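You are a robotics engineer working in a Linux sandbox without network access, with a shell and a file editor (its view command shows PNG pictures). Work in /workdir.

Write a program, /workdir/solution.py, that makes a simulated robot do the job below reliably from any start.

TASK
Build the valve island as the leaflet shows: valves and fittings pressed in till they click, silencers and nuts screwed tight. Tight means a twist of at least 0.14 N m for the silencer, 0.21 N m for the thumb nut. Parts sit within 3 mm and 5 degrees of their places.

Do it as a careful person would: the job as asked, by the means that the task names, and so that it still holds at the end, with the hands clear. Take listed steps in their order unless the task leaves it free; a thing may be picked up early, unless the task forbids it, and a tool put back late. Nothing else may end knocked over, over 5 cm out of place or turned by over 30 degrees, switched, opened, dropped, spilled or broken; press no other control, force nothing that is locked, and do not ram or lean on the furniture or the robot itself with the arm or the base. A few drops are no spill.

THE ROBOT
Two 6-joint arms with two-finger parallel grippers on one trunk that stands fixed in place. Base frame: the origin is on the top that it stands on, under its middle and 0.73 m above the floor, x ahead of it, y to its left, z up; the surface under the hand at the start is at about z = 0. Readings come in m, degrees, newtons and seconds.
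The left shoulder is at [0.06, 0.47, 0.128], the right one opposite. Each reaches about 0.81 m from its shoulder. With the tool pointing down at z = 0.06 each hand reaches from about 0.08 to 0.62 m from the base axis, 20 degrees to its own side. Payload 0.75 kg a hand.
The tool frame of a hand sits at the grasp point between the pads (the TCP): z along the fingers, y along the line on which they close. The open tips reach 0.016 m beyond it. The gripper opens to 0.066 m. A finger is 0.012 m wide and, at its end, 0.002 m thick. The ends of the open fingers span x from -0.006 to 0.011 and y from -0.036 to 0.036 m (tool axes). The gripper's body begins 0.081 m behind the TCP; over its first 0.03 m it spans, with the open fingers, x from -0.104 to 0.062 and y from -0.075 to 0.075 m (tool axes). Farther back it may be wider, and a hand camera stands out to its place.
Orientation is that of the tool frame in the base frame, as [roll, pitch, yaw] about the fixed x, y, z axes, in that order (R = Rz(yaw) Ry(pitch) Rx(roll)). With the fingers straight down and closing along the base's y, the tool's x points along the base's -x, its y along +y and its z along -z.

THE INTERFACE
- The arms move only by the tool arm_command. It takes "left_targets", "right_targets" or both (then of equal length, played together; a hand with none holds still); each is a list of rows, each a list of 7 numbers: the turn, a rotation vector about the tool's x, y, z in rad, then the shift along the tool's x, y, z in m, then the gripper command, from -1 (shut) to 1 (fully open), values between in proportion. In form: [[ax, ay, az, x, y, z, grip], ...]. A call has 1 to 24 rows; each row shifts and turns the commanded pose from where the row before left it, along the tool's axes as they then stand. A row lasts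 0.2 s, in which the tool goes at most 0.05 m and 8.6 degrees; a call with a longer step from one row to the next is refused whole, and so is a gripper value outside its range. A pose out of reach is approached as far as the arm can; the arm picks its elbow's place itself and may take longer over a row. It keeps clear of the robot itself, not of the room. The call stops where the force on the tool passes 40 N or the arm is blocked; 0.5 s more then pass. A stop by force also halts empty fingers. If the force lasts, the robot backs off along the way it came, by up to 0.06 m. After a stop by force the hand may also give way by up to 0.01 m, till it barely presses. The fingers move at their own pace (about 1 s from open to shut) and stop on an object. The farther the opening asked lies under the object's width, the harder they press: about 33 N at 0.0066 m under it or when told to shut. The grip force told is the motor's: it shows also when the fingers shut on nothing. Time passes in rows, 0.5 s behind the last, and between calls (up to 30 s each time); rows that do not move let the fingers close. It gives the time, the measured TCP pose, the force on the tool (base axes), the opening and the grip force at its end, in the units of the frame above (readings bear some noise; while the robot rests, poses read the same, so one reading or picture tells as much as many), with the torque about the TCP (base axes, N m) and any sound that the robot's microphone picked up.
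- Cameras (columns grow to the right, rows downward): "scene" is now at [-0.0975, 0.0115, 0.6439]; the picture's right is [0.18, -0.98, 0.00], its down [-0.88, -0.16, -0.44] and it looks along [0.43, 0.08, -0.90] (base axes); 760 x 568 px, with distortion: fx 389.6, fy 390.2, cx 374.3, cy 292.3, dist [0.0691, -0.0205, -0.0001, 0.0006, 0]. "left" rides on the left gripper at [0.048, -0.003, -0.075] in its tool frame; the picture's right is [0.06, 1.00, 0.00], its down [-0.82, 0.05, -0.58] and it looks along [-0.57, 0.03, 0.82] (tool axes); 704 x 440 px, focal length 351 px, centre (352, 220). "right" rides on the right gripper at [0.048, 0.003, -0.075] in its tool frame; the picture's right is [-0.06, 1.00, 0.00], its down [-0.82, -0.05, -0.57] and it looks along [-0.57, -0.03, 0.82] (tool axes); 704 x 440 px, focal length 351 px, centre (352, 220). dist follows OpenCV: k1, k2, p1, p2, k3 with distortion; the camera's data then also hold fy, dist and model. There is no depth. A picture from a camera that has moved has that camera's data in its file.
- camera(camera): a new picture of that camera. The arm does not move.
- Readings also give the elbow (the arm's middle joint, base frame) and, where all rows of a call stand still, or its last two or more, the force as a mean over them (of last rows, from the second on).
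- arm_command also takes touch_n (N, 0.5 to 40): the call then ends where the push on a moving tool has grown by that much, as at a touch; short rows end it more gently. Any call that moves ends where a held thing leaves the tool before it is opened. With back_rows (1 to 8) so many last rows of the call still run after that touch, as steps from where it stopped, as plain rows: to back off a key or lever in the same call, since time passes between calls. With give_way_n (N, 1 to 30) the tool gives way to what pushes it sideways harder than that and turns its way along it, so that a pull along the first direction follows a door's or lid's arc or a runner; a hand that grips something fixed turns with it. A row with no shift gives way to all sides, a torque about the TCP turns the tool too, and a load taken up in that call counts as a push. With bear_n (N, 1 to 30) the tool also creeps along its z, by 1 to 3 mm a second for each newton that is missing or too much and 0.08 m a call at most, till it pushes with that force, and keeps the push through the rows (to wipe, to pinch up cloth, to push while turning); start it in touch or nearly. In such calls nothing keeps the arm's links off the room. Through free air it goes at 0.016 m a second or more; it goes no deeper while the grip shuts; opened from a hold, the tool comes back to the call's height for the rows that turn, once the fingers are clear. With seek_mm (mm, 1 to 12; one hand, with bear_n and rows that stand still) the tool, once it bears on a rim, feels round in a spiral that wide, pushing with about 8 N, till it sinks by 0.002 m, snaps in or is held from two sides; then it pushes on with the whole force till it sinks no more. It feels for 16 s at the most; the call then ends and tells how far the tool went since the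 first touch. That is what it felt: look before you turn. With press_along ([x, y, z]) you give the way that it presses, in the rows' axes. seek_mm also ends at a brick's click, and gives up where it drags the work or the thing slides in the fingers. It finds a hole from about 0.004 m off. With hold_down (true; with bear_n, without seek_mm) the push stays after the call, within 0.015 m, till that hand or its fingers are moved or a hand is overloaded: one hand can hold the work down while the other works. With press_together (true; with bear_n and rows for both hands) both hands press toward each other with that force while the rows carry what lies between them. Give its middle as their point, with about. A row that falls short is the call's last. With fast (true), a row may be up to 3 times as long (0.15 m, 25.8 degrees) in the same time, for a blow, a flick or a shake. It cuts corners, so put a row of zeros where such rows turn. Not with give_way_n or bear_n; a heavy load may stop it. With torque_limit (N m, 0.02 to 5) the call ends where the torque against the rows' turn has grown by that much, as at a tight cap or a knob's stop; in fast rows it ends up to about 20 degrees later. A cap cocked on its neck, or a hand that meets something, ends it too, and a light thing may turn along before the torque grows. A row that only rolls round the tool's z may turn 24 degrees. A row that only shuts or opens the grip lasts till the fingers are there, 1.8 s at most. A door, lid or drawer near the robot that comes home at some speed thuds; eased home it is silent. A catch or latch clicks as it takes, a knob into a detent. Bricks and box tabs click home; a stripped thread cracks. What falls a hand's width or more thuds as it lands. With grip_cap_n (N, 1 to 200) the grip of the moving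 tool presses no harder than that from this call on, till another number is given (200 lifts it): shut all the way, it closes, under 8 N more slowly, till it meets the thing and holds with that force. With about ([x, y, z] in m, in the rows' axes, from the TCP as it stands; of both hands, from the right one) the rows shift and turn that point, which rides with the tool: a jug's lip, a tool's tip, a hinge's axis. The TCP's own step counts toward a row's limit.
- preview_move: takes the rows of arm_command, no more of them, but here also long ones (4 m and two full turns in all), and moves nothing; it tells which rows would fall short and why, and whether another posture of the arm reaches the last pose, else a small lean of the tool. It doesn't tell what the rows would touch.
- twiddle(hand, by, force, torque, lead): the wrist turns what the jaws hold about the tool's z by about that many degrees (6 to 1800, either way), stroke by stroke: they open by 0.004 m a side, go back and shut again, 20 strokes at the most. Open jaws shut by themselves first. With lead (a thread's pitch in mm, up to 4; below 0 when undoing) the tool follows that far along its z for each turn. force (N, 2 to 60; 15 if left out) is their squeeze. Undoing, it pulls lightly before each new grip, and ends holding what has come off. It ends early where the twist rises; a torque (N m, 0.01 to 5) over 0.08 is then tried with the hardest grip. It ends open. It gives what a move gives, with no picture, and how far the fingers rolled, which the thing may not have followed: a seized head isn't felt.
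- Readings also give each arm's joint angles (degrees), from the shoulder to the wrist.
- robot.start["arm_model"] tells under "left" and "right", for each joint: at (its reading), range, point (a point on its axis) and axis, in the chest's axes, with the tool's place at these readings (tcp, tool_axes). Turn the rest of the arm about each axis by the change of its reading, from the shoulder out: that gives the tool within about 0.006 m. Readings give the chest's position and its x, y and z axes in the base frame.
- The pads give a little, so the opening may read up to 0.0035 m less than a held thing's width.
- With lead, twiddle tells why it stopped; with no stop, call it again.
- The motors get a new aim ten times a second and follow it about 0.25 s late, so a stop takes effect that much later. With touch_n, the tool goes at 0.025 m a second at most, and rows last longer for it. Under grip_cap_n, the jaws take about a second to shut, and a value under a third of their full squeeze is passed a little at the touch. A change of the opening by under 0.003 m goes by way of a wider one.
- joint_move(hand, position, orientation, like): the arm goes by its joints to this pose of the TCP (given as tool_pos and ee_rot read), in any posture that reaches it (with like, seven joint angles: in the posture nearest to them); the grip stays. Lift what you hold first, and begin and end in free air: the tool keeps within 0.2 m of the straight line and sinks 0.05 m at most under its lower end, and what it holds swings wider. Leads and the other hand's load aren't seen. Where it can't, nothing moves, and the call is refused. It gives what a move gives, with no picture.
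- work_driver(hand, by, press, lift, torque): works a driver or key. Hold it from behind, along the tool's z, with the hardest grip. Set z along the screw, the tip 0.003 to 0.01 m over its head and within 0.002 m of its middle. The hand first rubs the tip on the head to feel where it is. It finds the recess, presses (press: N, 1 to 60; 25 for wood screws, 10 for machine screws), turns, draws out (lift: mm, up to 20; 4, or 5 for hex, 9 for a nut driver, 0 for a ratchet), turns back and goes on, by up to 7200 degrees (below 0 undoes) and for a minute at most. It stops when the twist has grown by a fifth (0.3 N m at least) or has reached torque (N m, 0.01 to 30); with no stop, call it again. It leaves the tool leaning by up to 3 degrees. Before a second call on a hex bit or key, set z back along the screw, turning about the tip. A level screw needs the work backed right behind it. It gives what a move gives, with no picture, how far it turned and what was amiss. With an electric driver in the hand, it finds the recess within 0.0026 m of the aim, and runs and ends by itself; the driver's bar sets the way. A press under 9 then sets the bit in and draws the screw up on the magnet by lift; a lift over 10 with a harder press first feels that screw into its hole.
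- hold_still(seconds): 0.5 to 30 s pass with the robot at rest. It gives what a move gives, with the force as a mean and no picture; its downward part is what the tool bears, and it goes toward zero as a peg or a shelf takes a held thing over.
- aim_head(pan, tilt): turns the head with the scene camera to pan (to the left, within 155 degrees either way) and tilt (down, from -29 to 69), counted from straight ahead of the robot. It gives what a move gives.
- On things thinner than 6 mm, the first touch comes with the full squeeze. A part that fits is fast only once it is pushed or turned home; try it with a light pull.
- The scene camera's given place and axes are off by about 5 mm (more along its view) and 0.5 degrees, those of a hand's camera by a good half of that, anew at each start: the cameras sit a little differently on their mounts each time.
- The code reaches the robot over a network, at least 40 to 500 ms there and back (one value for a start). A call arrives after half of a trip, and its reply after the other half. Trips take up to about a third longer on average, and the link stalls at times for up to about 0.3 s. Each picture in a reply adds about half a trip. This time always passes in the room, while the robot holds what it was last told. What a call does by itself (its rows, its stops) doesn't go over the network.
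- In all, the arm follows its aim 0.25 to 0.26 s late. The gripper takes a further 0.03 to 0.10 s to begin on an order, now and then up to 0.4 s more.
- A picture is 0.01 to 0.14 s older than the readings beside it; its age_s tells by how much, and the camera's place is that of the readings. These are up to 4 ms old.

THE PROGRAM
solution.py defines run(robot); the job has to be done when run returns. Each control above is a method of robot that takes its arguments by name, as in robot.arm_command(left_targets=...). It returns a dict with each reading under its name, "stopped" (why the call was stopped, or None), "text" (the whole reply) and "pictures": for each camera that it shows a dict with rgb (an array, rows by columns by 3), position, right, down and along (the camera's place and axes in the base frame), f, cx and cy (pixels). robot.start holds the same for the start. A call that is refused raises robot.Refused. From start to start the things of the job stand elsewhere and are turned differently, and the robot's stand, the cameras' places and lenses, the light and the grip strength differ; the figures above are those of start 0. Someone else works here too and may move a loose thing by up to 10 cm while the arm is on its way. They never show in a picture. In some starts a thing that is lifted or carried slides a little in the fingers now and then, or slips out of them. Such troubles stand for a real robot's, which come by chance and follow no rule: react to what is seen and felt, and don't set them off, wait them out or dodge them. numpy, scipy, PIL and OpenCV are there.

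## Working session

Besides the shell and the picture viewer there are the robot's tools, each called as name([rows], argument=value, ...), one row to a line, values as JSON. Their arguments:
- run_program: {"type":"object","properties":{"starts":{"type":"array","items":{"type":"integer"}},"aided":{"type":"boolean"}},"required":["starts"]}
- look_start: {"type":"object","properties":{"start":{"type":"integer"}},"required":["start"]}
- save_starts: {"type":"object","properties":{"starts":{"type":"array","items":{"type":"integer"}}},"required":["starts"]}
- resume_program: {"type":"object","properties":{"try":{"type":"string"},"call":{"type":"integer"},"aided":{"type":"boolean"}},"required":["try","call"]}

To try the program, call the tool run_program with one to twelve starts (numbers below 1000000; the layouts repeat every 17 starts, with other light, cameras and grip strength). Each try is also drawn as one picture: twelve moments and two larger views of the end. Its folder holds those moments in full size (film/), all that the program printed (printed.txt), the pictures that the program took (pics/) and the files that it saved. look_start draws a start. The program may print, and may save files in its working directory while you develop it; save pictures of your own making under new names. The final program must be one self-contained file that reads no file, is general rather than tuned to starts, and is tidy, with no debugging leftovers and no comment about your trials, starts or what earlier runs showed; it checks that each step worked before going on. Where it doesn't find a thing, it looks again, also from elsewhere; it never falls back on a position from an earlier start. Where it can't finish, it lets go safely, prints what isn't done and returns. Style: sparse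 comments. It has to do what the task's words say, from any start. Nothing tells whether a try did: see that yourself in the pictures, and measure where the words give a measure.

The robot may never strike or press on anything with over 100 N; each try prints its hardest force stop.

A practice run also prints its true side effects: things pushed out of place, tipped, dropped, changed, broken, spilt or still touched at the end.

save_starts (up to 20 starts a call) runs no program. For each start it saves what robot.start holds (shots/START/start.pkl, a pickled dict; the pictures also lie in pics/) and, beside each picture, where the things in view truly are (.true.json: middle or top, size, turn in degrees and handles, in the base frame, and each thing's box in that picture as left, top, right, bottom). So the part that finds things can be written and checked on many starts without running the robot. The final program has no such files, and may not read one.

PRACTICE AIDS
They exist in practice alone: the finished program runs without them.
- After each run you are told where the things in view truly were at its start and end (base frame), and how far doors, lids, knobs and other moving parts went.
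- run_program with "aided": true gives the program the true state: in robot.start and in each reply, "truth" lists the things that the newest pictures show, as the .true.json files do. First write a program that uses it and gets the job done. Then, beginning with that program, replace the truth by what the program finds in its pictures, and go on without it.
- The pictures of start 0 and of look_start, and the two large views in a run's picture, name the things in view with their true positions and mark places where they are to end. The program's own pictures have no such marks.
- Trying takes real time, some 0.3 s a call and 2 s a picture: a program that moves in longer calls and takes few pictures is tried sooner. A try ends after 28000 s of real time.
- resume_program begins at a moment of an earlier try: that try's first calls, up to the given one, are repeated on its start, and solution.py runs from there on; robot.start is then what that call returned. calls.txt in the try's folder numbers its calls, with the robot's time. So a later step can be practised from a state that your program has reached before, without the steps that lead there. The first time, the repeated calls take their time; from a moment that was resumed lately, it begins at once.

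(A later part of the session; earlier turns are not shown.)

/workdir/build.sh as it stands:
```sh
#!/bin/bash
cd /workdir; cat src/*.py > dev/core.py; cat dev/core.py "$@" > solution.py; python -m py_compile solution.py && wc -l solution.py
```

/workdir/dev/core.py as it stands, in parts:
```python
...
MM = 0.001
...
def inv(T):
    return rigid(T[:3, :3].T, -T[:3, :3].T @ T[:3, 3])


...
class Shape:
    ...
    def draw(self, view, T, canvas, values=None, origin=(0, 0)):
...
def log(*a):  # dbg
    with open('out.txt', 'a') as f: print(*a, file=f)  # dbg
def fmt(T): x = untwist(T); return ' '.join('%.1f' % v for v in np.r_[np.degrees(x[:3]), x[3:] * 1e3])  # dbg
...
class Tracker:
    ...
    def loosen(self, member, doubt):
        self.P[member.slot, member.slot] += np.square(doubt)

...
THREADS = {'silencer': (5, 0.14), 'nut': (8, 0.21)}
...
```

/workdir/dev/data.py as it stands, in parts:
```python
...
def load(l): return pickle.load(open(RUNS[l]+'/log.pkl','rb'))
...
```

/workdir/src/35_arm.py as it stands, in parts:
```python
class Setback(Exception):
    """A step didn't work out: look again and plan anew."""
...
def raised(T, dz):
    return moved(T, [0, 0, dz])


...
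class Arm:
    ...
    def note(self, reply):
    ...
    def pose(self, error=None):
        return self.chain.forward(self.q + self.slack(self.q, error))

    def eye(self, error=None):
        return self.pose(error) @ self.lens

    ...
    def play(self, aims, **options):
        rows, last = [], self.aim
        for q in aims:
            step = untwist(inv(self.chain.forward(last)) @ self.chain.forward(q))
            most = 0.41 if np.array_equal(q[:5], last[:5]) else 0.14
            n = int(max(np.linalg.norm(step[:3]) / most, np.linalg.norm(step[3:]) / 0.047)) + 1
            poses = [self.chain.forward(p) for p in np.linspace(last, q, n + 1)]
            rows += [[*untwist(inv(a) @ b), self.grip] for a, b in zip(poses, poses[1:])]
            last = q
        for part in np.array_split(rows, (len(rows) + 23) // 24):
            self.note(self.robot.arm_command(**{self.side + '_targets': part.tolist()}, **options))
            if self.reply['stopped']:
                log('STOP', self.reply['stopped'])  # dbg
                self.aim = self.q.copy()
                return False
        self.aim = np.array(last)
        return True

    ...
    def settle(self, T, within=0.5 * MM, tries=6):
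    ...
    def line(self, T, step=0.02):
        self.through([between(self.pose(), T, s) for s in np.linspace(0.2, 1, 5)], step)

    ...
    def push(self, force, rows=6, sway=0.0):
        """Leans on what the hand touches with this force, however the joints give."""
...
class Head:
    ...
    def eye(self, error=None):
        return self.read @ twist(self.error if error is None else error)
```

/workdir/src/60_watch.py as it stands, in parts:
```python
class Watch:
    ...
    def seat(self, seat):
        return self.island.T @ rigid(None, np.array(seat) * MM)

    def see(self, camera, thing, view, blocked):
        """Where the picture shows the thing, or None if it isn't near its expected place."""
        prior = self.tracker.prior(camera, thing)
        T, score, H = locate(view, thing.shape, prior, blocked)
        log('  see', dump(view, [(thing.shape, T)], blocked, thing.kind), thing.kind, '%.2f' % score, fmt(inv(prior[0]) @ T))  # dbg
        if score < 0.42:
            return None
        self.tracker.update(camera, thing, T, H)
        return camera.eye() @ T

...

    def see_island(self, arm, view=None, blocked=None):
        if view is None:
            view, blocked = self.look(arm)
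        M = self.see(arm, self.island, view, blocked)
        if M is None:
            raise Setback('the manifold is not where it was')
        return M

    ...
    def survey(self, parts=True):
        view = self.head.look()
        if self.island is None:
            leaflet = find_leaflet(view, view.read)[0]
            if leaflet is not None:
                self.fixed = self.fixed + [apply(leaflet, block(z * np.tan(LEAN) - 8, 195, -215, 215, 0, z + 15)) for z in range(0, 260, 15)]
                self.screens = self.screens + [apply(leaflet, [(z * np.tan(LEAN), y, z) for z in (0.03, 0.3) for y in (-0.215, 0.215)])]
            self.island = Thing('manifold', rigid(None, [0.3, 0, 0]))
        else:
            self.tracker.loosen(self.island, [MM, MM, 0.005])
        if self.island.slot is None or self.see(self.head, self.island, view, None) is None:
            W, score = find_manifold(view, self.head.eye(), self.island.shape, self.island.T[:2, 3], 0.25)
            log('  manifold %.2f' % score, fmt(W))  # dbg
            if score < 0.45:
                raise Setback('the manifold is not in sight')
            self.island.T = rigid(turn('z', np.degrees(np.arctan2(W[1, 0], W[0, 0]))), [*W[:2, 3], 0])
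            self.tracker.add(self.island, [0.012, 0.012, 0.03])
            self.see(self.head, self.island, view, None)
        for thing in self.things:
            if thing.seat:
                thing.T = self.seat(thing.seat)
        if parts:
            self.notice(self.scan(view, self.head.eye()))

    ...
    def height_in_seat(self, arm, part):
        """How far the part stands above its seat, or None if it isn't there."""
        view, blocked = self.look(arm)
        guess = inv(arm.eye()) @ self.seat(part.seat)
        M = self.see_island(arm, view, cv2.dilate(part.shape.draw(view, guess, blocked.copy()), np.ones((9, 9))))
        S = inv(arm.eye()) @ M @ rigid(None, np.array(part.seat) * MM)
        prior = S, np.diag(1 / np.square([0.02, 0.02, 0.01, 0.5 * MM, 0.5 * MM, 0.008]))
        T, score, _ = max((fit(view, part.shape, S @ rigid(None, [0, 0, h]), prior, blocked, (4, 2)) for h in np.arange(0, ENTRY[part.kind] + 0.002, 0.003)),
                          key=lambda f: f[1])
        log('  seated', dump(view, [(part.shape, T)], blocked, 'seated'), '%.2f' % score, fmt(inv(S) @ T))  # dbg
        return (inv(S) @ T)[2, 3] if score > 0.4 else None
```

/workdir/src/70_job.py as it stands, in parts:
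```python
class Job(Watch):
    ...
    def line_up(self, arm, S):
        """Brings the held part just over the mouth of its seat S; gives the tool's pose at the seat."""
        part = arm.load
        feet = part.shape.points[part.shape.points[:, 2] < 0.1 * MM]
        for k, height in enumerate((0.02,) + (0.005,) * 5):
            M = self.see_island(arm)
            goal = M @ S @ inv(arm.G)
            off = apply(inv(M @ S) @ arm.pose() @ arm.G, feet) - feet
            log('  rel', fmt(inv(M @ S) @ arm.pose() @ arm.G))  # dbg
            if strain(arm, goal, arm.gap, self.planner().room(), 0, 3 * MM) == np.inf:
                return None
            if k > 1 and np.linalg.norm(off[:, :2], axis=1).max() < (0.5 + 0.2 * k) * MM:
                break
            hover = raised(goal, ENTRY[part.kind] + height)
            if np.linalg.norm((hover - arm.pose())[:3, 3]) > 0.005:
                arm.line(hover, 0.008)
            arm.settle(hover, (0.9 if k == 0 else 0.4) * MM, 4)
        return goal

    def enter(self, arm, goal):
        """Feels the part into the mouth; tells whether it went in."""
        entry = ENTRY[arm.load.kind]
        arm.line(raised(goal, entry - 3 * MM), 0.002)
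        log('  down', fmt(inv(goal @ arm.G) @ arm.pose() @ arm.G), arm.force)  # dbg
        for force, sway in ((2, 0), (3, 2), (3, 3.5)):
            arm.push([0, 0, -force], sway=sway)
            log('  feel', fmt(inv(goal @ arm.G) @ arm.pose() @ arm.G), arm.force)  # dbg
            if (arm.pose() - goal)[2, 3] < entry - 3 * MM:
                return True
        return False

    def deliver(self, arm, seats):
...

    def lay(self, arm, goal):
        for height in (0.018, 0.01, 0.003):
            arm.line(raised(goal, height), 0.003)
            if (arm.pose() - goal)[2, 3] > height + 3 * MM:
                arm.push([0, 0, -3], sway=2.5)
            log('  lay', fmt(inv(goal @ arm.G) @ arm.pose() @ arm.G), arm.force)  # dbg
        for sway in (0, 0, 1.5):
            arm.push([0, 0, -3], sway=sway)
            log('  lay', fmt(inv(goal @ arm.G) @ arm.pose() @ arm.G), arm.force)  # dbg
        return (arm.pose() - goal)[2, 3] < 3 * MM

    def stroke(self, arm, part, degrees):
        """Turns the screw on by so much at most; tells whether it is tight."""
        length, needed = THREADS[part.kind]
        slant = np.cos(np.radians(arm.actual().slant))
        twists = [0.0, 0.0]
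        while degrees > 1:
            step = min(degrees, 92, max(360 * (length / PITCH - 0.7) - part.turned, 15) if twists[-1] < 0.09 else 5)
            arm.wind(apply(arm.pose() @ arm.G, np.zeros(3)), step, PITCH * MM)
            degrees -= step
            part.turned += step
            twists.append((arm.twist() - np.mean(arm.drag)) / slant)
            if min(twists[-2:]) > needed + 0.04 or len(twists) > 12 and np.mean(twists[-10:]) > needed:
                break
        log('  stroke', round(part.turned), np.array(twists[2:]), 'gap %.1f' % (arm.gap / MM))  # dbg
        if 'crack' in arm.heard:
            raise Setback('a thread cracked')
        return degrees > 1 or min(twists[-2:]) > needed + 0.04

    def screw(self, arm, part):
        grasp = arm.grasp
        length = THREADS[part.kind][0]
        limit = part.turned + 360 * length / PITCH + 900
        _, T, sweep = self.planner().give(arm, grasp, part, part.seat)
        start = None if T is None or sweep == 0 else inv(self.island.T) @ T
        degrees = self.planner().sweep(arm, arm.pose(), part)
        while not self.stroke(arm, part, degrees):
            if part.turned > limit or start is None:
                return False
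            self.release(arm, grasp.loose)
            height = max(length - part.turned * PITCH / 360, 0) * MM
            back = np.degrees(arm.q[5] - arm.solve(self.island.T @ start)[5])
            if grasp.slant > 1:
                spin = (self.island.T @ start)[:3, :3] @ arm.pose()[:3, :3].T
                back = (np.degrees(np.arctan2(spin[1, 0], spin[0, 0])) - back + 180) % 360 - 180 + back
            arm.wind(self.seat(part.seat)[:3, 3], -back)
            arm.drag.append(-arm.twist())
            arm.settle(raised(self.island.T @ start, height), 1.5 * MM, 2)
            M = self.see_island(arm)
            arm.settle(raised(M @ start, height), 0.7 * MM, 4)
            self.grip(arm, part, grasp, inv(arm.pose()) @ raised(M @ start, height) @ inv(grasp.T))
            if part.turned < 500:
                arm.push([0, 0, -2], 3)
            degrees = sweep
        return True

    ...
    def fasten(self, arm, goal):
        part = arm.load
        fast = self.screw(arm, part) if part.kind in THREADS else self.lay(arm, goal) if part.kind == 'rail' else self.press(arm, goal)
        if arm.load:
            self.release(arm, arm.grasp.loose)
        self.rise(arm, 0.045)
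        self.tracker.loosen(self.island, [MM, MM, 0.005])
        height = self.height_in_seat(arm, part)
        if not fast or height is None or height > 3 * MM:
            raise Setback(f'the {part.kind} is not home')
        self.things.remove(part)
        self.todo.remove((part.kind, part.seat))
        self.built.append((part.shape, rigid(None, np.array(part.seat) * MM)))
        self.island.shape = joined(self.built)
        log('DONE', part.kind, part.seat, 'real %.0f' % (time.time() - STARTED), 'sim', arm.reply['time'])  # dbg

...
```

```bash
cd /workdir; wc -l runs/014_start9/out.txt; head -75 runs/014_start9/out.txt; grep -n "DONE\|SETBACK\|STOP\|plan\|way" runs/014_start9/out.txt
```

```text
503 runs/014_start9/out.txt
  manifold 0.77 -0.0 0.0 -90.7 335.4 1.6 -0.0
  see #1 manifold 0.80 -0.0 -0.0 -0.0 0.0 4.2 -6.2
  scan #2 15 of 15
plan 1.7 lift left (60, 0, 0.0) (-16, 14.2, 13)
  see #3 manifold 0.69 0.5 -0.9 -0.8 4.8 -4.0 2.9
  cal [ 0.51  0.32 -0.31  0.11  1.   -0.22  0.09 -0.11  0.13]
  see #4 manifold 0.67 -0.4 -0.7 0.1 0.6 -0.6 -0.2
  cal [ 0.03  0.19 -0.29  0.7   1.21 -0.99  0.05  0.03  1.34]
  see #5 manifold 0.78 0.1 -0.1 0.1 -0.6 1.5 -2.2
  cal [-0.1  -0.12 -0.07  0.66  1.33 -1.09 -0.03  0.18  0.45]
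  see #6 lift 0.54 0.4 0.0 -1.5 6.8 10.7 -1.2
  overlap 0.94
  see #7 lift 0.53 -0.2 0.1 -0.2 -0.1 -0.1 0.2
  miss 0.0 -0.1 0.1 -0.4 -0.9 27.6
  see #8 lift 0.49 -0.7 0.3 -0.1 -0.1 0.1 0.4
  miss 1.0 0.3 -0.1 -0.0 -0.3 -0.0
  held #9 0.73 1.4 0.3 -0.1 -0.2 0.5 0.5 gap 59.2
  give 1.3 (-16, 14.2, 13) slant 2
  held #10 0.75 0.1 -0.2 0.2 0.1 -0.0 -0.2 gap 59.2
  see #11 manifold 0.62 -0.1 -0.1 -0.0 0.7 -1.8 1.2
  rel 0.0 0.1 -0.2 -1.4 0.4 53.9
  held #12 0.73 0.1 -0.0 -0.0 0.0 -0.0 -0.0 gap 59.2
  see #13 manifold 0.62 -0.0 0.1 0.0 -0.0 -0.4 -0.1
  rel -0.1 -0.1 -0.2 -0.0 0.9 28.9
  held #14 0.69 0.0 0.0 0.1 -0.0 0.0 0.0 gap 59.2
  see #15 manifold 0.61 -0.0 0.0 0.0 0.1 -0.3 -0.0
  rel -0.2 0.3 0.1 -1.4 0.1 15.5
  held #16 0.68 -0.1 0.1 -0.0 -0.0 -0.0 0.0 gap 59.2
  see #17 manifold 0.59 -0.0 0.0 0.0 0.0 -0.0 0.1
  rel -0.1 0.2 0.1 -1.2 -0.6 14.2
  held #18 0.68 0.0 -0.0 -0.0 -0.0 0.0 0.0 gap 59.2
  see #19 manifold 0.58 -0.0 0.0 0.0 0.1 -0.1 -0.1
  rel -0.1 -0.5 0.0 1.0 0.3 15.7
  down -0.1 0.2 0.0 -2.1 -0.4 9.3 [-3.8  6.   1.2]
  feel -0.0 0.2 -0.1 -2.0 -0.3 9.2 [-2.1  3.4  5.3]
  feel -0.0 -0.3 -0.2 1.1 -0.9 5.7 [ 3.6 -6.7  4.6]
  press 6 -0.2 -0.2 -0.2 1.0 -0.8 3.3 [-0.9  0.8  6.9] False
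  press 10 -0.2 -0.1 -0.2 1.0 -0.9 2.8 [ 0.4 -1.5 10.6] False
  press 14 -0.3 0.1 -0.2 1.3 -1.0 -1.3 [ 0.9 -1.  11.3] True
  see #20 manifold 0.62 0.1 -0.0 0.0 -0.4 0.5 0.3
  seated #21 0.69 0.7 -1.6 0.2 1.1 -0.2 -1.1
DONE lift (-16, 14.2, 13) real 100 sim 110.3
  see #22 manifold 0.78 -0.1 -0.1 -0.1 0.1 -0.0 -0.1
  scan #23 14 of 14
plan 2.0 belt left (60, 0, 0.0) (16, 14.2, 13)
  see #24 belt 0.73 -0.1 -0.1 -1.4 6.5 2.7 0.9
  overlap 0.95
  see #25 belt 0.73 -0.2 0.1 -0.1 0.0 -0.1 -0.4
  miss -0.3 0.5 -0.3 0.8 1.3 29.9
  see #26 belt 0.70 -0.2 0.2 0.0 -0.3 -0.3 -0.0
  miss 0.3 0.4 -0.2 -0.1 0.1 0.8
  held #27 0.74 0.6 0.2 -0.2 -0.3 0.3 0.1 gap 59.2
  give 1.3 (16, 14.2, 13) slant 1
  held #28 0.75 -0.1 -0.2 0.1 0.2 0.0 -0.3 gap 59.2
  see #29 manifold 0.51 0.3 0.0 0.2 -1.0 -0.7 -0.5
  rel -0.7 0.5 -0.5 -1.7 0.5 46.4
  held #30 0.75 -0.0 -0.1 -0.0 0.0 0.0 -0.0 gap 59.2
  see #31 manifold 0.53 0.3 -0.2 0.2 -0.1 -0.3 -0.7
  rel -0.1 -0.0 -0.6 0.0 1.1 33.3
  held #32 0.68 -0.0 -0.3 -0.3 -0.1 0.0 0.0 gap 59.2
  see #33 manifold 0.59 0.1 -0.1 0.1 0.2 -0.3 -0.5
  rel -0.2 -0.2 -0.1 -1.1 -0.5 17.1
  held #34 0.63 -0.0 0.3 0.1 -0.0 -0.0 0.0 gap 59.2
  see #35 manifold 0.55 0.1 -0.1 0.1 -0.1 -0.1 -0.2
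  rel -0.3 0.5 -0.2 -2.2 -0.7 15.3
  held #36 0.65 0.0 -0.3 -0.2 0.0 0.0 -0.1 gap 59.2
  see #37 manifold 0.56 0.1 -0.1 0.1 0.1 -0.2 0.1
  rel -0.1 -0.2 -0.1 -0.2 0.3 16.4
  down -0.2 0.2 0.2 -1.9 -1.1 9.3 [-4.3  6.   3.1]
  feel -0.2 0.2 0.2 -1.6 -1.0 9.3 [-0.4 -0.1  6.9]
  feel -0.5 -0.2 0.0 1.1 -0.8 7.5 [ 2.3 -4.2  4.7]
  press 6 -0.7 0.2 -0.1 1.2 -0.0 2.4 [-0.3 -1.   6.9] False
  press 10 -1.0 0.7 -0.1 1.1 -0.3 -0.9 [-4.2  6.6  9.8] True
  see #38 manifold 0.54 0.0 -0.0 -0.1 -0.9 0.3 0.3
  seated #39 0.74 -0.4 -1.3 0.1 1.0 0.1 -0.7
4:plan 1.7 lift left (60, 0, 0.0) (-16, 14.2, 13)
42:DONE lift (-16, 14.2, 13) real 100 sim 110.3
45:plan 2.0 belt left (60, 0, 0.0) (16, 14.2, 13)
76:DONE belt (16, 14.2, 13) real 185 sim 187.3
79:plan 2.0 kick left (60, 0, 0.0) (-48, 14.2, 13)
110:DONE kick (-48, 14.2, 13) real 286 sim 280.7
113:plan 2.7 tape left (60, 10, 0.5) (48, 14.2, 13)
145:DONE tape (48, 14.2, 13) real 379 sim 366.6
148:plan 1.6 fitting left (15, 0, 0.0) (-48, -36, 13)
180:DONE fitting (-48, -36, 13) real 477 sim 464.9
183:plan 1.6 fitting right (15, 0, 0.0) (48, -36, 13)
214:DONE fitting (48, -36, 13) real 564 sim 546.4
217:plan 1.6 fitting right (15, 0, 0.0) (16, -36, 13)
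245:DONE fitting (16, -36, 13) real 644 sim 621.2
248:plan 1.8 fitting right (15, 0, 0.0) (-16, -36, 13)
278:DONE fitting (-16, -36, 13) real 741 sim 712.9
281:plan 1.1 silencer right (24, 0, 0.0) (112, -26, 15)
315:DONE silencer (112, -26, 15) real 899 sim 861.7
318:plan 4.0 silencer right (24, 0, 0.0) None
333:plan 1.0 silencer left (24, 0, 0.0) (-112, -26, 15)
366:DONE silencer (-112, -26, 15) real 1104 sim 1060.7
369:plan 2.2 rail left (11, 0, 0.0) (0, 30, 50)
398:DONE rail (0, 30, 50) real 1188 sim 1147.3
401:plan 1.2 nut left (28, 0, 0.0) (-88, 30, 55.5)
442:DONE nut (-88, 30, 55.5) real 1534 sim 1435.1
445:plan 1.2 nut right (28, 0, 0.0) (88, 30, 55.5)
474:SETBACK the manifold is not where it was
485:SETBACK the manifold is not where it was
503:DONE nut (88, 30, 55.5) real 1949 sim 1779.1
```

View /workdir/runs/014_start9/film.png

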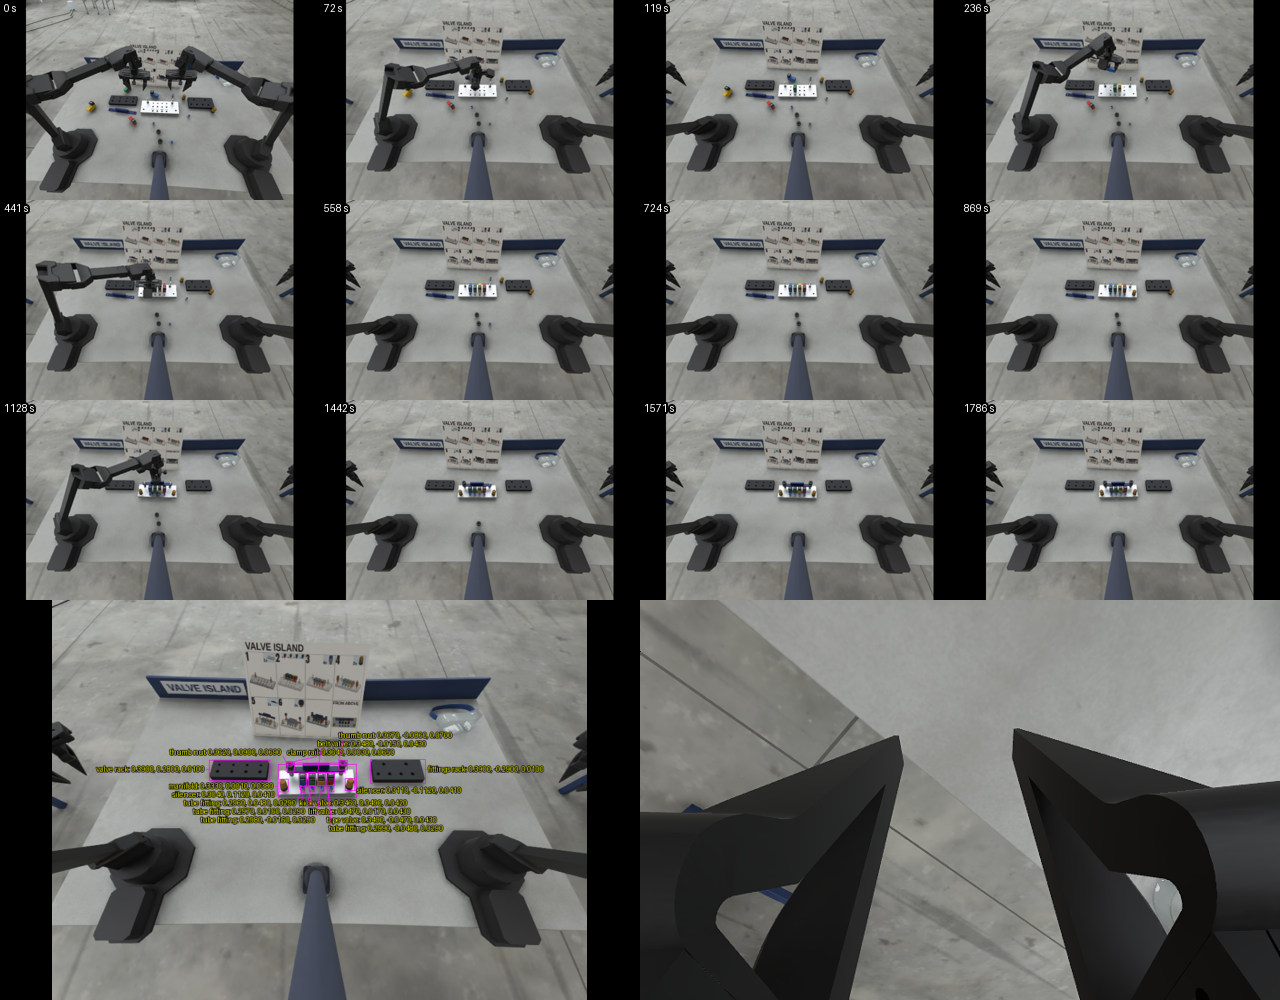

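```bash
cd /workdir; sed -n '281,503p' runs/014_start9/out.txt | grep -v "held\|overlap" | cut -c1-130 | sed 's/manifold/M/'
```

```text
plan 1.1 silencer right (24, 0, 0.0) (112, -26, 15)
  see #145 silencer 0.80 0.1 -0.1 -0.0 2.1 1.1 -0.4
  see #146 silencer 0.80 0.1 -0.1 0.0 0.1 0.2 0.7
  miss 0.1 -0.1 -0.1 0.1 0.3 26.7
  see #147 silencer 0.78 0.1 -0.1 -0.0 -0.1 -0.2 -0.1
  miss 0.1 -0.3 0.0 -1.1 0.2 -0.8
  give 0.7 (112, -26, 15) slant 0
  see #150 M 0.62 -0.2 -0.8 0.2 2.7 -1.2 -1.2
  rel -0.9 -0.4 0.0 0.9 -0.4 55.6
  see #152 M 0.58 0.4 -0.4 0.3 0.2 -0.5 0.3
  rel 0.2 -0.5 -0.3 -0.7 0.1 28.0
  see #154 M 0.60 0.3 -0.4 0.1 0.4 0.1 0.5
  rel 0.4 -0.1 0.0 0.5 2.2 11.2
  see #156 M 0.62 0.2 -0.3 0.1 0.3 -0.1 0.2
  rel 0.2 -0.1 0.1 0.5 0.5 14.6
  down -0.1 -0.1 -0.1 0.6 -0.5 6.2 [-0.9  0.5  2. ]
  feel -0.0 -0.1 -0.3 -0.4 0.4 4.3 [2.1 2.  3.9]
  stroke 300 [0.01 0.03 0.07 0.02] gap 22.5
  see #157 M 0.47 0.2 -0.1 -0.0 0.1 0.0 0.7
  stroke 600 [-0.03 -0.04  0.05  0.05] gap 22.5
  see #158 M 0.46 0.2 -0.1 -0.1 0.4 -0.1 0.4
  stroke 900 [0.06 0.03 0.02 0.06] gap 22.7
  see #159 M 0.46 0.2 -0.1 -0.1 0.4 -0.4 0.2
  stroke 1200 [0.08 0.06 0.04 0.07 0.05] gap 22.5
  see #160 M 0.43 0.1 -0.0 -0.2 0.5 -1.1 0.3
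  stroke 1435 [ 0.05  0.04  0.05 -0.    0.05 -0.01  0.05  0.04  0.03  0.06  0.06  0.05  0.    0.04  0.12  0.19  0.22] gap 22.5
  see #161 M 0.59 -0.2 -0.2 -1.2 0.8 1.5 -2.3
  seated #162 0.78 0.1 0.9 0.0 0.1 -1.0 0.4
DONE silencer (112, -26, 15) real 899 sim 861.7
  see #163 M 0.73 0.1 0.2 -0.3 1.2 -2.0 -0.3
  scan #164 6 of 6
plan 4.0 silencer right (24, 0, 0.0) None
  see #165 silencer 0.76 0.5 -0.3 -0.1 3.1 3.2 -0.4
  see #166 silencer 0.73 0.4 -0.4 -0.1 0.1 -0.5 0.6
  miss -0.1 -0.6 -0.0 1.2 -1.0 25.5
  see #167 silencer 0.69 0.2 -0.2 -0.0 0.0 -0.5 0.3
  miss 0.0 0.2 0.1 2.4 -0.2 0.4
  see #168 silencer 0.70 0.2 -0.2 0.0 -0.0 -0.2 0.0
  miss -0.0 -0.4 -0.0 -0.8 0.8 -1.2
  set down 0.0 0.0 30.0 220.0 -20.0 0.0
  table -0.1 0.1 -0.1 0.3 -1.1 -1.0 [ 0.9  3.  10.6]
  see #171 M 0.74 0.1 0.1 -0.1 0.1 -0.4 -0.2
  scan #172 6 of 6
plan 1.0 silencer left (24, 0, 0.0) (-112, -26, 15)
  see #173 silencer 0.73 0.1 -0.4 -0.0 2.9 -1.6 -1.5
  see #174 silencer 0.73 0.0 -0.3 -0.1 -0.3 -0.2 -0.2
  miss -0.2 0.1 -0.2 -0.7 -0.6 31.2
  see #175 silencer 0.73 -0.0 -0.2 -0.2 0.3 -0.1 -0.1
  miss -0.3 0.2 0.4 1.7 -0.8 1.4
  see #176 silencer 0.71 -0.0 -0.2 0.1 0.2 -0.2 0.0
  miss -0.4 -0.0 0.3 -0.4 -0.7 -2.1
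  give 0.8 (-112, -26, 15) slant 1
  see #179 M 0.75 -0.4 0.3 -0.3 -1.4 -1.7 1.1
  rel 0.6 0.4 0.5 -0.7 1.2 53.0
  see #181 M 0.73 -0.2 0.0 -0.1 0.0 -0.5 0.6
  rel -0.4 -0.2 0.3 -0.3 0.2 29.4
  see #183 M 0.70 -0.1 0.0 0.0 0.2 0.1 -0.1
  rel -0.2 -0.2 0.1 0.4 -0.0 13.3
  down 0.1 -0.1 0.0 0.6 -0.3 5.4 [ 0.5 -2.1  0.3]
  feel 0.1 -0.1 0.0 0.6 -0.6 5.1 [ 0.8 -0.3  0.1]
  stroke 300 [-0.    0.01  0.04  0.04] gap 22.7
  see #184 M 0.55 -0.0 0.1 -0.1 -0.1 -0.3 -0.1
  stroke 600 [0.03 0.02 0.04 0.  ] gap 22.5
  see #185 M 0.53 -0.1 0.1 -0.1 -0.1 -0.1 -0.1
  stroke 900 [0.   0.03 0.04 0.03] gap 22.5
  see #186 M 0.50 -0.0 0.1 -0.4 -0.4 1.8 0.2
  stroke 1200 [0.02 0.02 0.03 0.03 0.05] gap 22.7
  see #187 M 0.52 -0.1 0.1 -0.2 -0.5 0.5 -0.1
  stroke 1435 [ 0.08  0.05  0.05  0.02  0.08  0.03  0.02  0.02  0.06  0.03  0.05  0.02 -0.01  0.05  0.17  0.27  0.3 ] gap 22.1
  see #188 M 0.48 -0.3 -0.1 -0.3 0.8 -1.6 0.1
  seated #189 0.76 0.5 -0.0 -0.0 0.2 -0.4 -0.3
DONE silencer (-112, -26, 15) real 1104 sim 1060.7
  see #190 M 0.74 0.1 0.1 -0.1 -1.3 -0.0 -0.1
  scan #191 5 of 5
plan 2.2 rail left (11, 0, 0.0) (0, 30, 50)
  see #192 rail 0.72 0.4 0.1 0.2 -1.6 -0.3 -0.2
  see #193 rail 0.69 -0.4 0.1 -0.0 0.5 0.6 0.6
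  miss -0.8 0.1 -0.0 0.9 -0.6 28.0
  see #194 rail 0.70 -0.6 0.1 -0.1 -0.3 0.7 0.2
  miss -0.4 -0.2 0.0 0.1 -1.2 -0.1
  give 1.2 (0, 30, 50) slant 1
  see #197 M 0.65 -0.2 0.1 0.8 -3.0 1.3 -1.9
  rel 1.2 -0.6 -0.4 1.9 1.2 71.5
  see #199 M 0.64 0.0 -0.1 0.0 -0.8 -0.0 -0.7
  rel -0.2 0.4 0.1 0.3 -0.4 43.3
  see #201 M 0.63 0.0 -0.2 0.0 -0.0 -0.5 -0.3
  rel 0.1 0.2 -0.2 -0.4 -0.4 32.1
  down -0.0 0.0 -0.1 0.0 -0.6 26.5 [ 2.8 -3.5  1.2]
  feel -0.0 -0.2 -0.1 0.4 -0.2 24.1 [ 3.8 -5.   1.3]
  feel -0.3 -0.1 -0.3 0.3 -0.3 15.1 [ 0.8 -2.6 -0.4]
  lay -0.0 -0.1 -0.4 0.1 -0.4 15.9 [ 0.8 -0.7 -3.5]
  lay 0.2 -0.1 -0.2 0.4 -0.1 8.2 [-2.   3.3 -3.3]
  lay -0.4 -0.1 0.1 0.3 -0.6 1.0 [  5.4 -10.5   1.5]
  lay -0.4 -0.1 0.1 0.3 -0.6 0.8 [ 2.6 -4.   7.2]
  lay -0.4 -0.2 0.1 0.3 -0.5 0.8 [ 2.6 -4.3  7.2]
  lay -0.7 -0.5 0.3 0.3 -0.3 0.6 [ 2.9 -3.8  6.1]
  see #202 M 0.65 0.0 0.0 0.0 -0.4 -0.1 0.0
  seated #203 0.58 0.9 0.2 -0.2 -0.4 0.1 0.5
DONE rail (0, 30, 50) real 1188 sim 1147.3
  see #204 M 0.69 0.1 0.1 -0.1 0.2 0.5 0.2
  scan #205 4 of 4
plan 1.2 nut left (28, 0, 0.0) (-88, 30, 55.5)
  see #206 nut 0.73 -0.0 0.1 -0.0 -0.8 -5.7 -1.4
  see #207 nut 0.68 -0.1 0.1 -0.0 -0.5 -0.3 -0.1
  miss -0.1 -0.1 -0.1 -0.3 -0.1 28.3
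  see #208 nut 0.60 -0.1 0.0 -0.1 -0.6 -0.2 0.1
  miss -0.2 -0.2 -0.2 -0.9 -0.6 -0.8
  give 0.8 (-88, 30, 55.5) slant 1
  see #211 M 0.72 0.4 0.2 -0.2 -1.8 0.9 1.8
  rel 0.3 -1.4 0.2 0.9 -0.2 64.2
  see #213 M 0.74 0.1 0.1 -0.1 0.1 -0.4 0.2
  rel 0.1 0.1 0.2 -0.8 0.0 39.7
  see #215 M 0.70 0.1 0.0 -0.0 -0.1 -0.3 0.2
  rel 0.1 -0.1 0.0 0.6 -0.3 27.6
  down -0.1 0.0 -0.0 -0.3 -0.9 17.8 [-0.2 -0.6  1.6]
  feel -0.1 -0.1 0.2 -0.3 -1.0 16.2 [ 2.4 -3.4  2.7]
  stroke 300 [-0.04  0.01 -0.01 -0.01] gap 26.6
  see #216 M 0.57 0.0 0.0 -0.0 0.1 -0.1 -0.2
  stroke 600 [ 0.    0.02  0.03 -0.01] gap 26.5
  see #217 M 0.56 0.0 0.0 -0.0 0.1 -0.3 -0.1
  stroke 900 [ 0.02 -0.01  0.03  0.03] gap 26.8
  see #218 M 0.56 0.0 0.0 0.4 -0.3 -1.0 0.1
  stroke 1200 [-0.01  0.03  0.    0.01] gap 26.5
  see #219 M 0.55 0.1 -0.1 0.4 0.4 -0.2 0.2
  stroke 1500 [0.04 0.04 0.05 0.04] gap 26.3
  see #220 M 0.54 -0.0 -0.0 0.5 -0.8 -1.2 0.1
  stroke 1800 [0.03 0.04 0.03 0.06] gap 26.8
  see #221 M 0.46 0.0 -0.0 1.0 -1.0 -2.2 -0.3
  stroke 2100 [0.07 0.03 0.02 0.01 0.07 0.07 0.05] gap 26.5
  see #222 M 0.55 0.2 -0.0 0.6 0.4 -0.8 -0.2
  stroke 2400 [ 0.03 -0.   -0.01  0.03  0.05 -0.02  0.04  0.04  0.03  0.01  0.01  0.04  0.02  0.02  0.01  0.02 -0.    0.06  0.02  
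  see #223 M 0.53 0.2 -0.1 0.5 0.3 -0.5 0.4
  stroke 2700 [-0.    0.01  0.03  0.08  0.02  0.03  0.03  0.07  0.    0.03 -0.   -0.02  0.06  0.02  0.05  0.07  0.08  0.1   0.11  
  see #224 M 0.48 0.1 -0.1 0.8 -0.8 -1.8 -0.3
  stroke 2725 [0.21 0.31 0.34] gap 26.5
  see #225 M 0.73 0.3 -0.0 1.1 -0.7 0.6 0.6
  seated #226 0.61 -0.7 -0.3 0.0 -0.1 0.6 -1.9
DONE nut (-88, 30, 55.5) real 1534 sim 1435.1
  see #227 M 0.65 0.1 -0.1 0.9 -0.7 -2.5 -0.4
  scan #228 3 of 3
plan 1.2 nut right (28, 0, 0.0) (88, 30, 55.5)
  see #229 nut 0.78 -0.4 -0.0 -0.0 2.0 -2.9 -2.8
  see #230 nut 0.73 0.1 -0.0 -0.0 0.3 -0.1 0.2
  miss 0.1 -0.0 0.1 -0.2 -1.0 29.5
  see #231 nut 0.61 0.0 0.1 -0.0 0.8 -0.1 0.1
  miss -0.2 0.1 -0.2 -0.2 0.5 -1.7
  give 0.8 (88, 30, 55.5) slant 0
  see #234 M 0.58 -0.4 -0.3 0.6 -1.1 -4.8 2.4
  rel -0.6 -1.3 -0.9 -1.3 2.5 63.3
  see #236 M 0.55 -0.1 -0.4 0.1 0.4 0.2 0.1
  rel 0.1 0.1 -0.1 0.5 0.8 40.7
  see #238 M 0.54 -0.0 -0.0 -0.0 0.2 0.1 0.1
  rel 0.2 -0.1 0.0 -0.9 -1.3 26.2
  see #240 M 0.51 -0.1 0.0 -0.0 -0.2 -0.1 0.5
  rel 0.0 -0.1 0.0 0.4 -0.3 25.9
  down -0.3 0.1 0.0 0.4 -0.1 19.2 [1.5 1.7 2.1]
  feel -0.0 -0.1 0.0 1.5 1.0 17.0 [-0.3  0.   3.4]
  stroke 300 [-0.02  0.03 -0.02 -0.03] gap 26.3
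  see #241 M 0.44 0.0 0.2 -0.1 0.5 -0.1 0.0
  stroke 600 [ 0.03  0.02  0.01 -0.03] gap 26.5
  see #242 M 0.44 -0.0 0.2 -0.3 0.6 -0.2 0.4
  stroke 900 [-0.03  0.03  0.07  0.06] gap 26.8
  see #243 M 0.31 0.1 -0.2 -1.2 1.4 -2.8 -0.6
SETBACK the M is not where it was
  see #244 M 0.64 0.2 0.1 -0.9 1.2 -2.8 -0.4
  scan #245 2 of 2
  see #246 M 0.54 -0.1 -0.2 -0.7 0.0 -0.7 -0.4
  seated #247 0.66 -0.1 0.8 -0.0 0.7 0.0 3.3
  see #248 M 0.55 -0.0 -0.2 -0.4 0.0 -0.2 -0.1
  see #249 M 0.53 -0.0 -0.1 -0.2 0.2 -0.3 0.2
  stroke 1200 [0.03 0.03 0.06 0.05] gap 26.5
  see #250 M 0.45 0.0 0.2 -0.5 0.5 -0.6 0.2
  stroke 1500 [-0.01  0.07  0.04  0.05] gap 26.8
  see #251 M 0.06 0.1 0.0 0.2 0.5 0.7 0.1
SETBACK the M is not where it was
  see #252 M 0.40 0.1 0.3 0.7 4.7 1.5 0.0
  M 0.69 0.0 -0.0 -85.7 339.6 6.7 0.0
  see #253 M 0.69 0.1 0.0 0.0 0.0 0.0 0.0
  scan #254 2 of 2
  see #255 M 0.55 0.1 0.2 0.0 -0.5 1.0 -0.2
  seated #256 0.64 -0.4 0.3 -0.0 0.1 0.1 1.9
  see #257 M 0.54 0.0 0.1 -0.0 -0.1 0.2 -0.1
  see #258 M 0.53 0.1 0.2 -0.0 0.1 0.2 0.0
  stroke 1800 [ 0.02 -0.05  0.02  0.  ] gap 26.6
  see #259 M 0.52 0.1 0.1 -0.0 0.4 -0.2 -0.2
  stroke 2100 [-0.02  0.03  0.03  0.05  0.02 -0.01  0.03] gap 26.6
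  see #260 M 0.46 0.2 -0.0 -0.5 0.6 -1.7 0.0
  stroke 2400 [ 0.02  0.01 -0.01  0.07 -0.02  0.01  0.01 -0.01  0.04  0.07  0.01  0.01  0.    0.03  0.08  0.05  0.06  0.07  0.08  
  see #261 M 0.43 0.2 -0.2 -1.0 0.9 -2.0 -0.3
  stroke 2555 [0.09 0.08 0.1  0.1  0.09 0.08 0.08 0.11 0.09 0.09 0.17 0.15 0.13 0.1  0.16 0.27 0.22 0.16 0.14 0.32 0.29] gap 26.6
  see #262 M 0.59 0.2 0.1 -1.9 0.2 -0.2 0.2
  seated #263 0.60 -0.4 0.4 0.0 0.2 0.7 -1.0
DONE nut (88, 30, 55.5) real 1949 sim 1779.1
```

```bash
cd /workdir; cat > dev/sub.py <<'EOF'
def sub(f,a,b):
    f='/workdir/src/'+f; s=open(f).read(); assert s.count(a)==1,(f,a,s.count(a)); open(f,'w').write(s.replace(a,b))
EOF
cd dev; python - <<'EOF'
from sub import sub
sub('60_watch.py','''        M = self.see(arm, self.island, view, blocked)
''','''        blocked = blocked.copy()
        for part in self.things:
            for height in (0, 0.008) if part.seat else ():
                blocked |= cv2.dilate(part.shape.draw(view, inv(arm.eye()) @ raised(self.seat(part.seat), height), 0 * blocked), np.ones((9, 9)))
        M = self.see(arm, self.island, view, blocked)
''')
sub('60_watch.py','''        guess = inv(arm.eye()) @ self.seat(part.seat)
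        M = self.see_island(arm, view, cv2.dilate(part.shape.draw(view, guess, blocked.copy()), np.ones((9, 9))))
''','''        M = self.see_island(arm, view, blocked)
''')
sub('60_watch.py','if score < 0.42:','if score < 0.38:')
sub('60_watch.py','''    def see_island(self''','''    def jolted(self):
        self.tracker.loosen(self.island, [1.5 * MM, 1.5 * MM, 0.015])

    def see_island(self''')
sub('60_watch.py','''            self.tracker.loosen(self.island, [MM, MM, 0.005])''','''            self.jolted()''')
s=open('/workdir/src/70_job.py').read().replace('self.tracker.loosen(self.island, [MM, MM, 0.005])','self.jolted()'); open('/workdir/src/70_job.py','w').write(s)
sub('70_job.py','''    def screw(self, arm, part):
        grasp = arm.grasp
        length = THREADS[part.kind][0]
''','''    def screw(self, arm, part, goal):
        grasp = arm.grasp
        length = THREADS[part.kind][0]
        if not part.turned:
            self.lower(arm, goal, length * MM)
''')
sub('70_job.py','self.screw(arm, part) if part.kind in THREADS else self.lay(arm, goal) if','self.screw(arm, part, goal) if part.kind in THREADS else self.lower(arm, goal, 0) if')
s=open('/workdir/src/70_job.py').read(); a=s.index('    def lay('); b=s.index('    def stroke(')
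s=s[:a]+'''    def lower(self, arm, goal, end):
        """Lets the part down over the studs or into the hole till it rests."""
        for _ in range(5):
            height = (arm.pose() - goal)[2, 3]
            if height < end + 2 * MM:
                break
            arm.line(raised(goal, max(height - 0.008, end + 0.5 * MM)), 0.003)
            if (arm.pose() - goal)[2, 3] > height - 2 * MM:
                arm.push([0, 0, -3], sway=2.5)
            log('  lower', fmt(inv(goal @ arm.G) @ arm.pose() @ arm.G), arm.force)  # dbg
        arm.push([0, 0, -2.5])
        log('  rests', fmt(inv(goal @ arm.G) @ arm.pose() @ arm.G), arm.force)  # dbg
        return (arm.pose() - goal)[2, 3] < end + 3 * MM

'''+s[b:]
open('/workdir/src/70_job.py','w').write(s)
sub('70_job.py','''            M = self.see_island(arm)
            arm.settle(raised(M @ start''','''            self.jolted()
            M = self.see_island(arm)
            arm.settle(raised(M @ start''')
sub('70_job.py','''        arm.line(raised(goal, entry - 3 * MM), 0.002)''','''        arm.line(raised(goal, entry - (5 if arm.load.kind in ('rail', 'nut') else 3) * MM), 0.002)''')
sub('70_job.py','''        for force, sway in ((2, 0), (3, 2), (3, 3.5)):
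            arm.push([0, 0, -force], sway=sway)
            log('  feel', fmt(inv(goal @ arm.G) @ arm.pose() @ arm.G), arm.force)  # dbg
            if (arm.pose() - goal)[2, 3] < entry - 3 * MM:
                return True
        return False
''','''        for force, sway in ((2, 0), (3, 2), (3, 3.5)):
            if (arm.pose() - goal)[2, 3] > entry - 3 * MM:
                arm.push([0, 0, -force], sway=sway)
                log('  feel', fmt(inv(goal @ arm.G) @ arm.pose() @ arm.G), arm.force)  # dbg
        return (arm.pose() - goal)[2, 3] < entry - 3 * MM
''')
sub('35_arm.py','''            self.note(self.robot.arm_command(**{self.side + '_targets': part.tolist()}, **options))
''','''            try:
                self.note(self.robot.arm_command(**{self.side + '_targets': part.tolist()}, **options))
            except self.robot.Refused as why:
                raise Setback(f'a move was refused: {why}')
''')
sub('70_job.py','''        log('  stroke', round(part.turned), np.array(twists[2:]), 'gap %.1f' % (arm.gap / MM))  # dbg''','''        log('  stroke', round(part.turned), *np.round(np.array(twists[2:]) * 100).astype(int), 'gap %.1f' % (arm.gap / MM), 'drag %.2f' % np.mean(arm.drag))  # dbg''')
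EOF
cd ..; ./build.sh; grep -h "^   " runs/011_start13/out.txt | tail -2
```

```text
1661 solution.py
    silencer [112.54 -24.91  41.  ] -158.0 0 [0.015, 0.066] {}
    silencer [112.54 -24.91  41.  ] -158.0 0 [0.015, 0.066] {}
```

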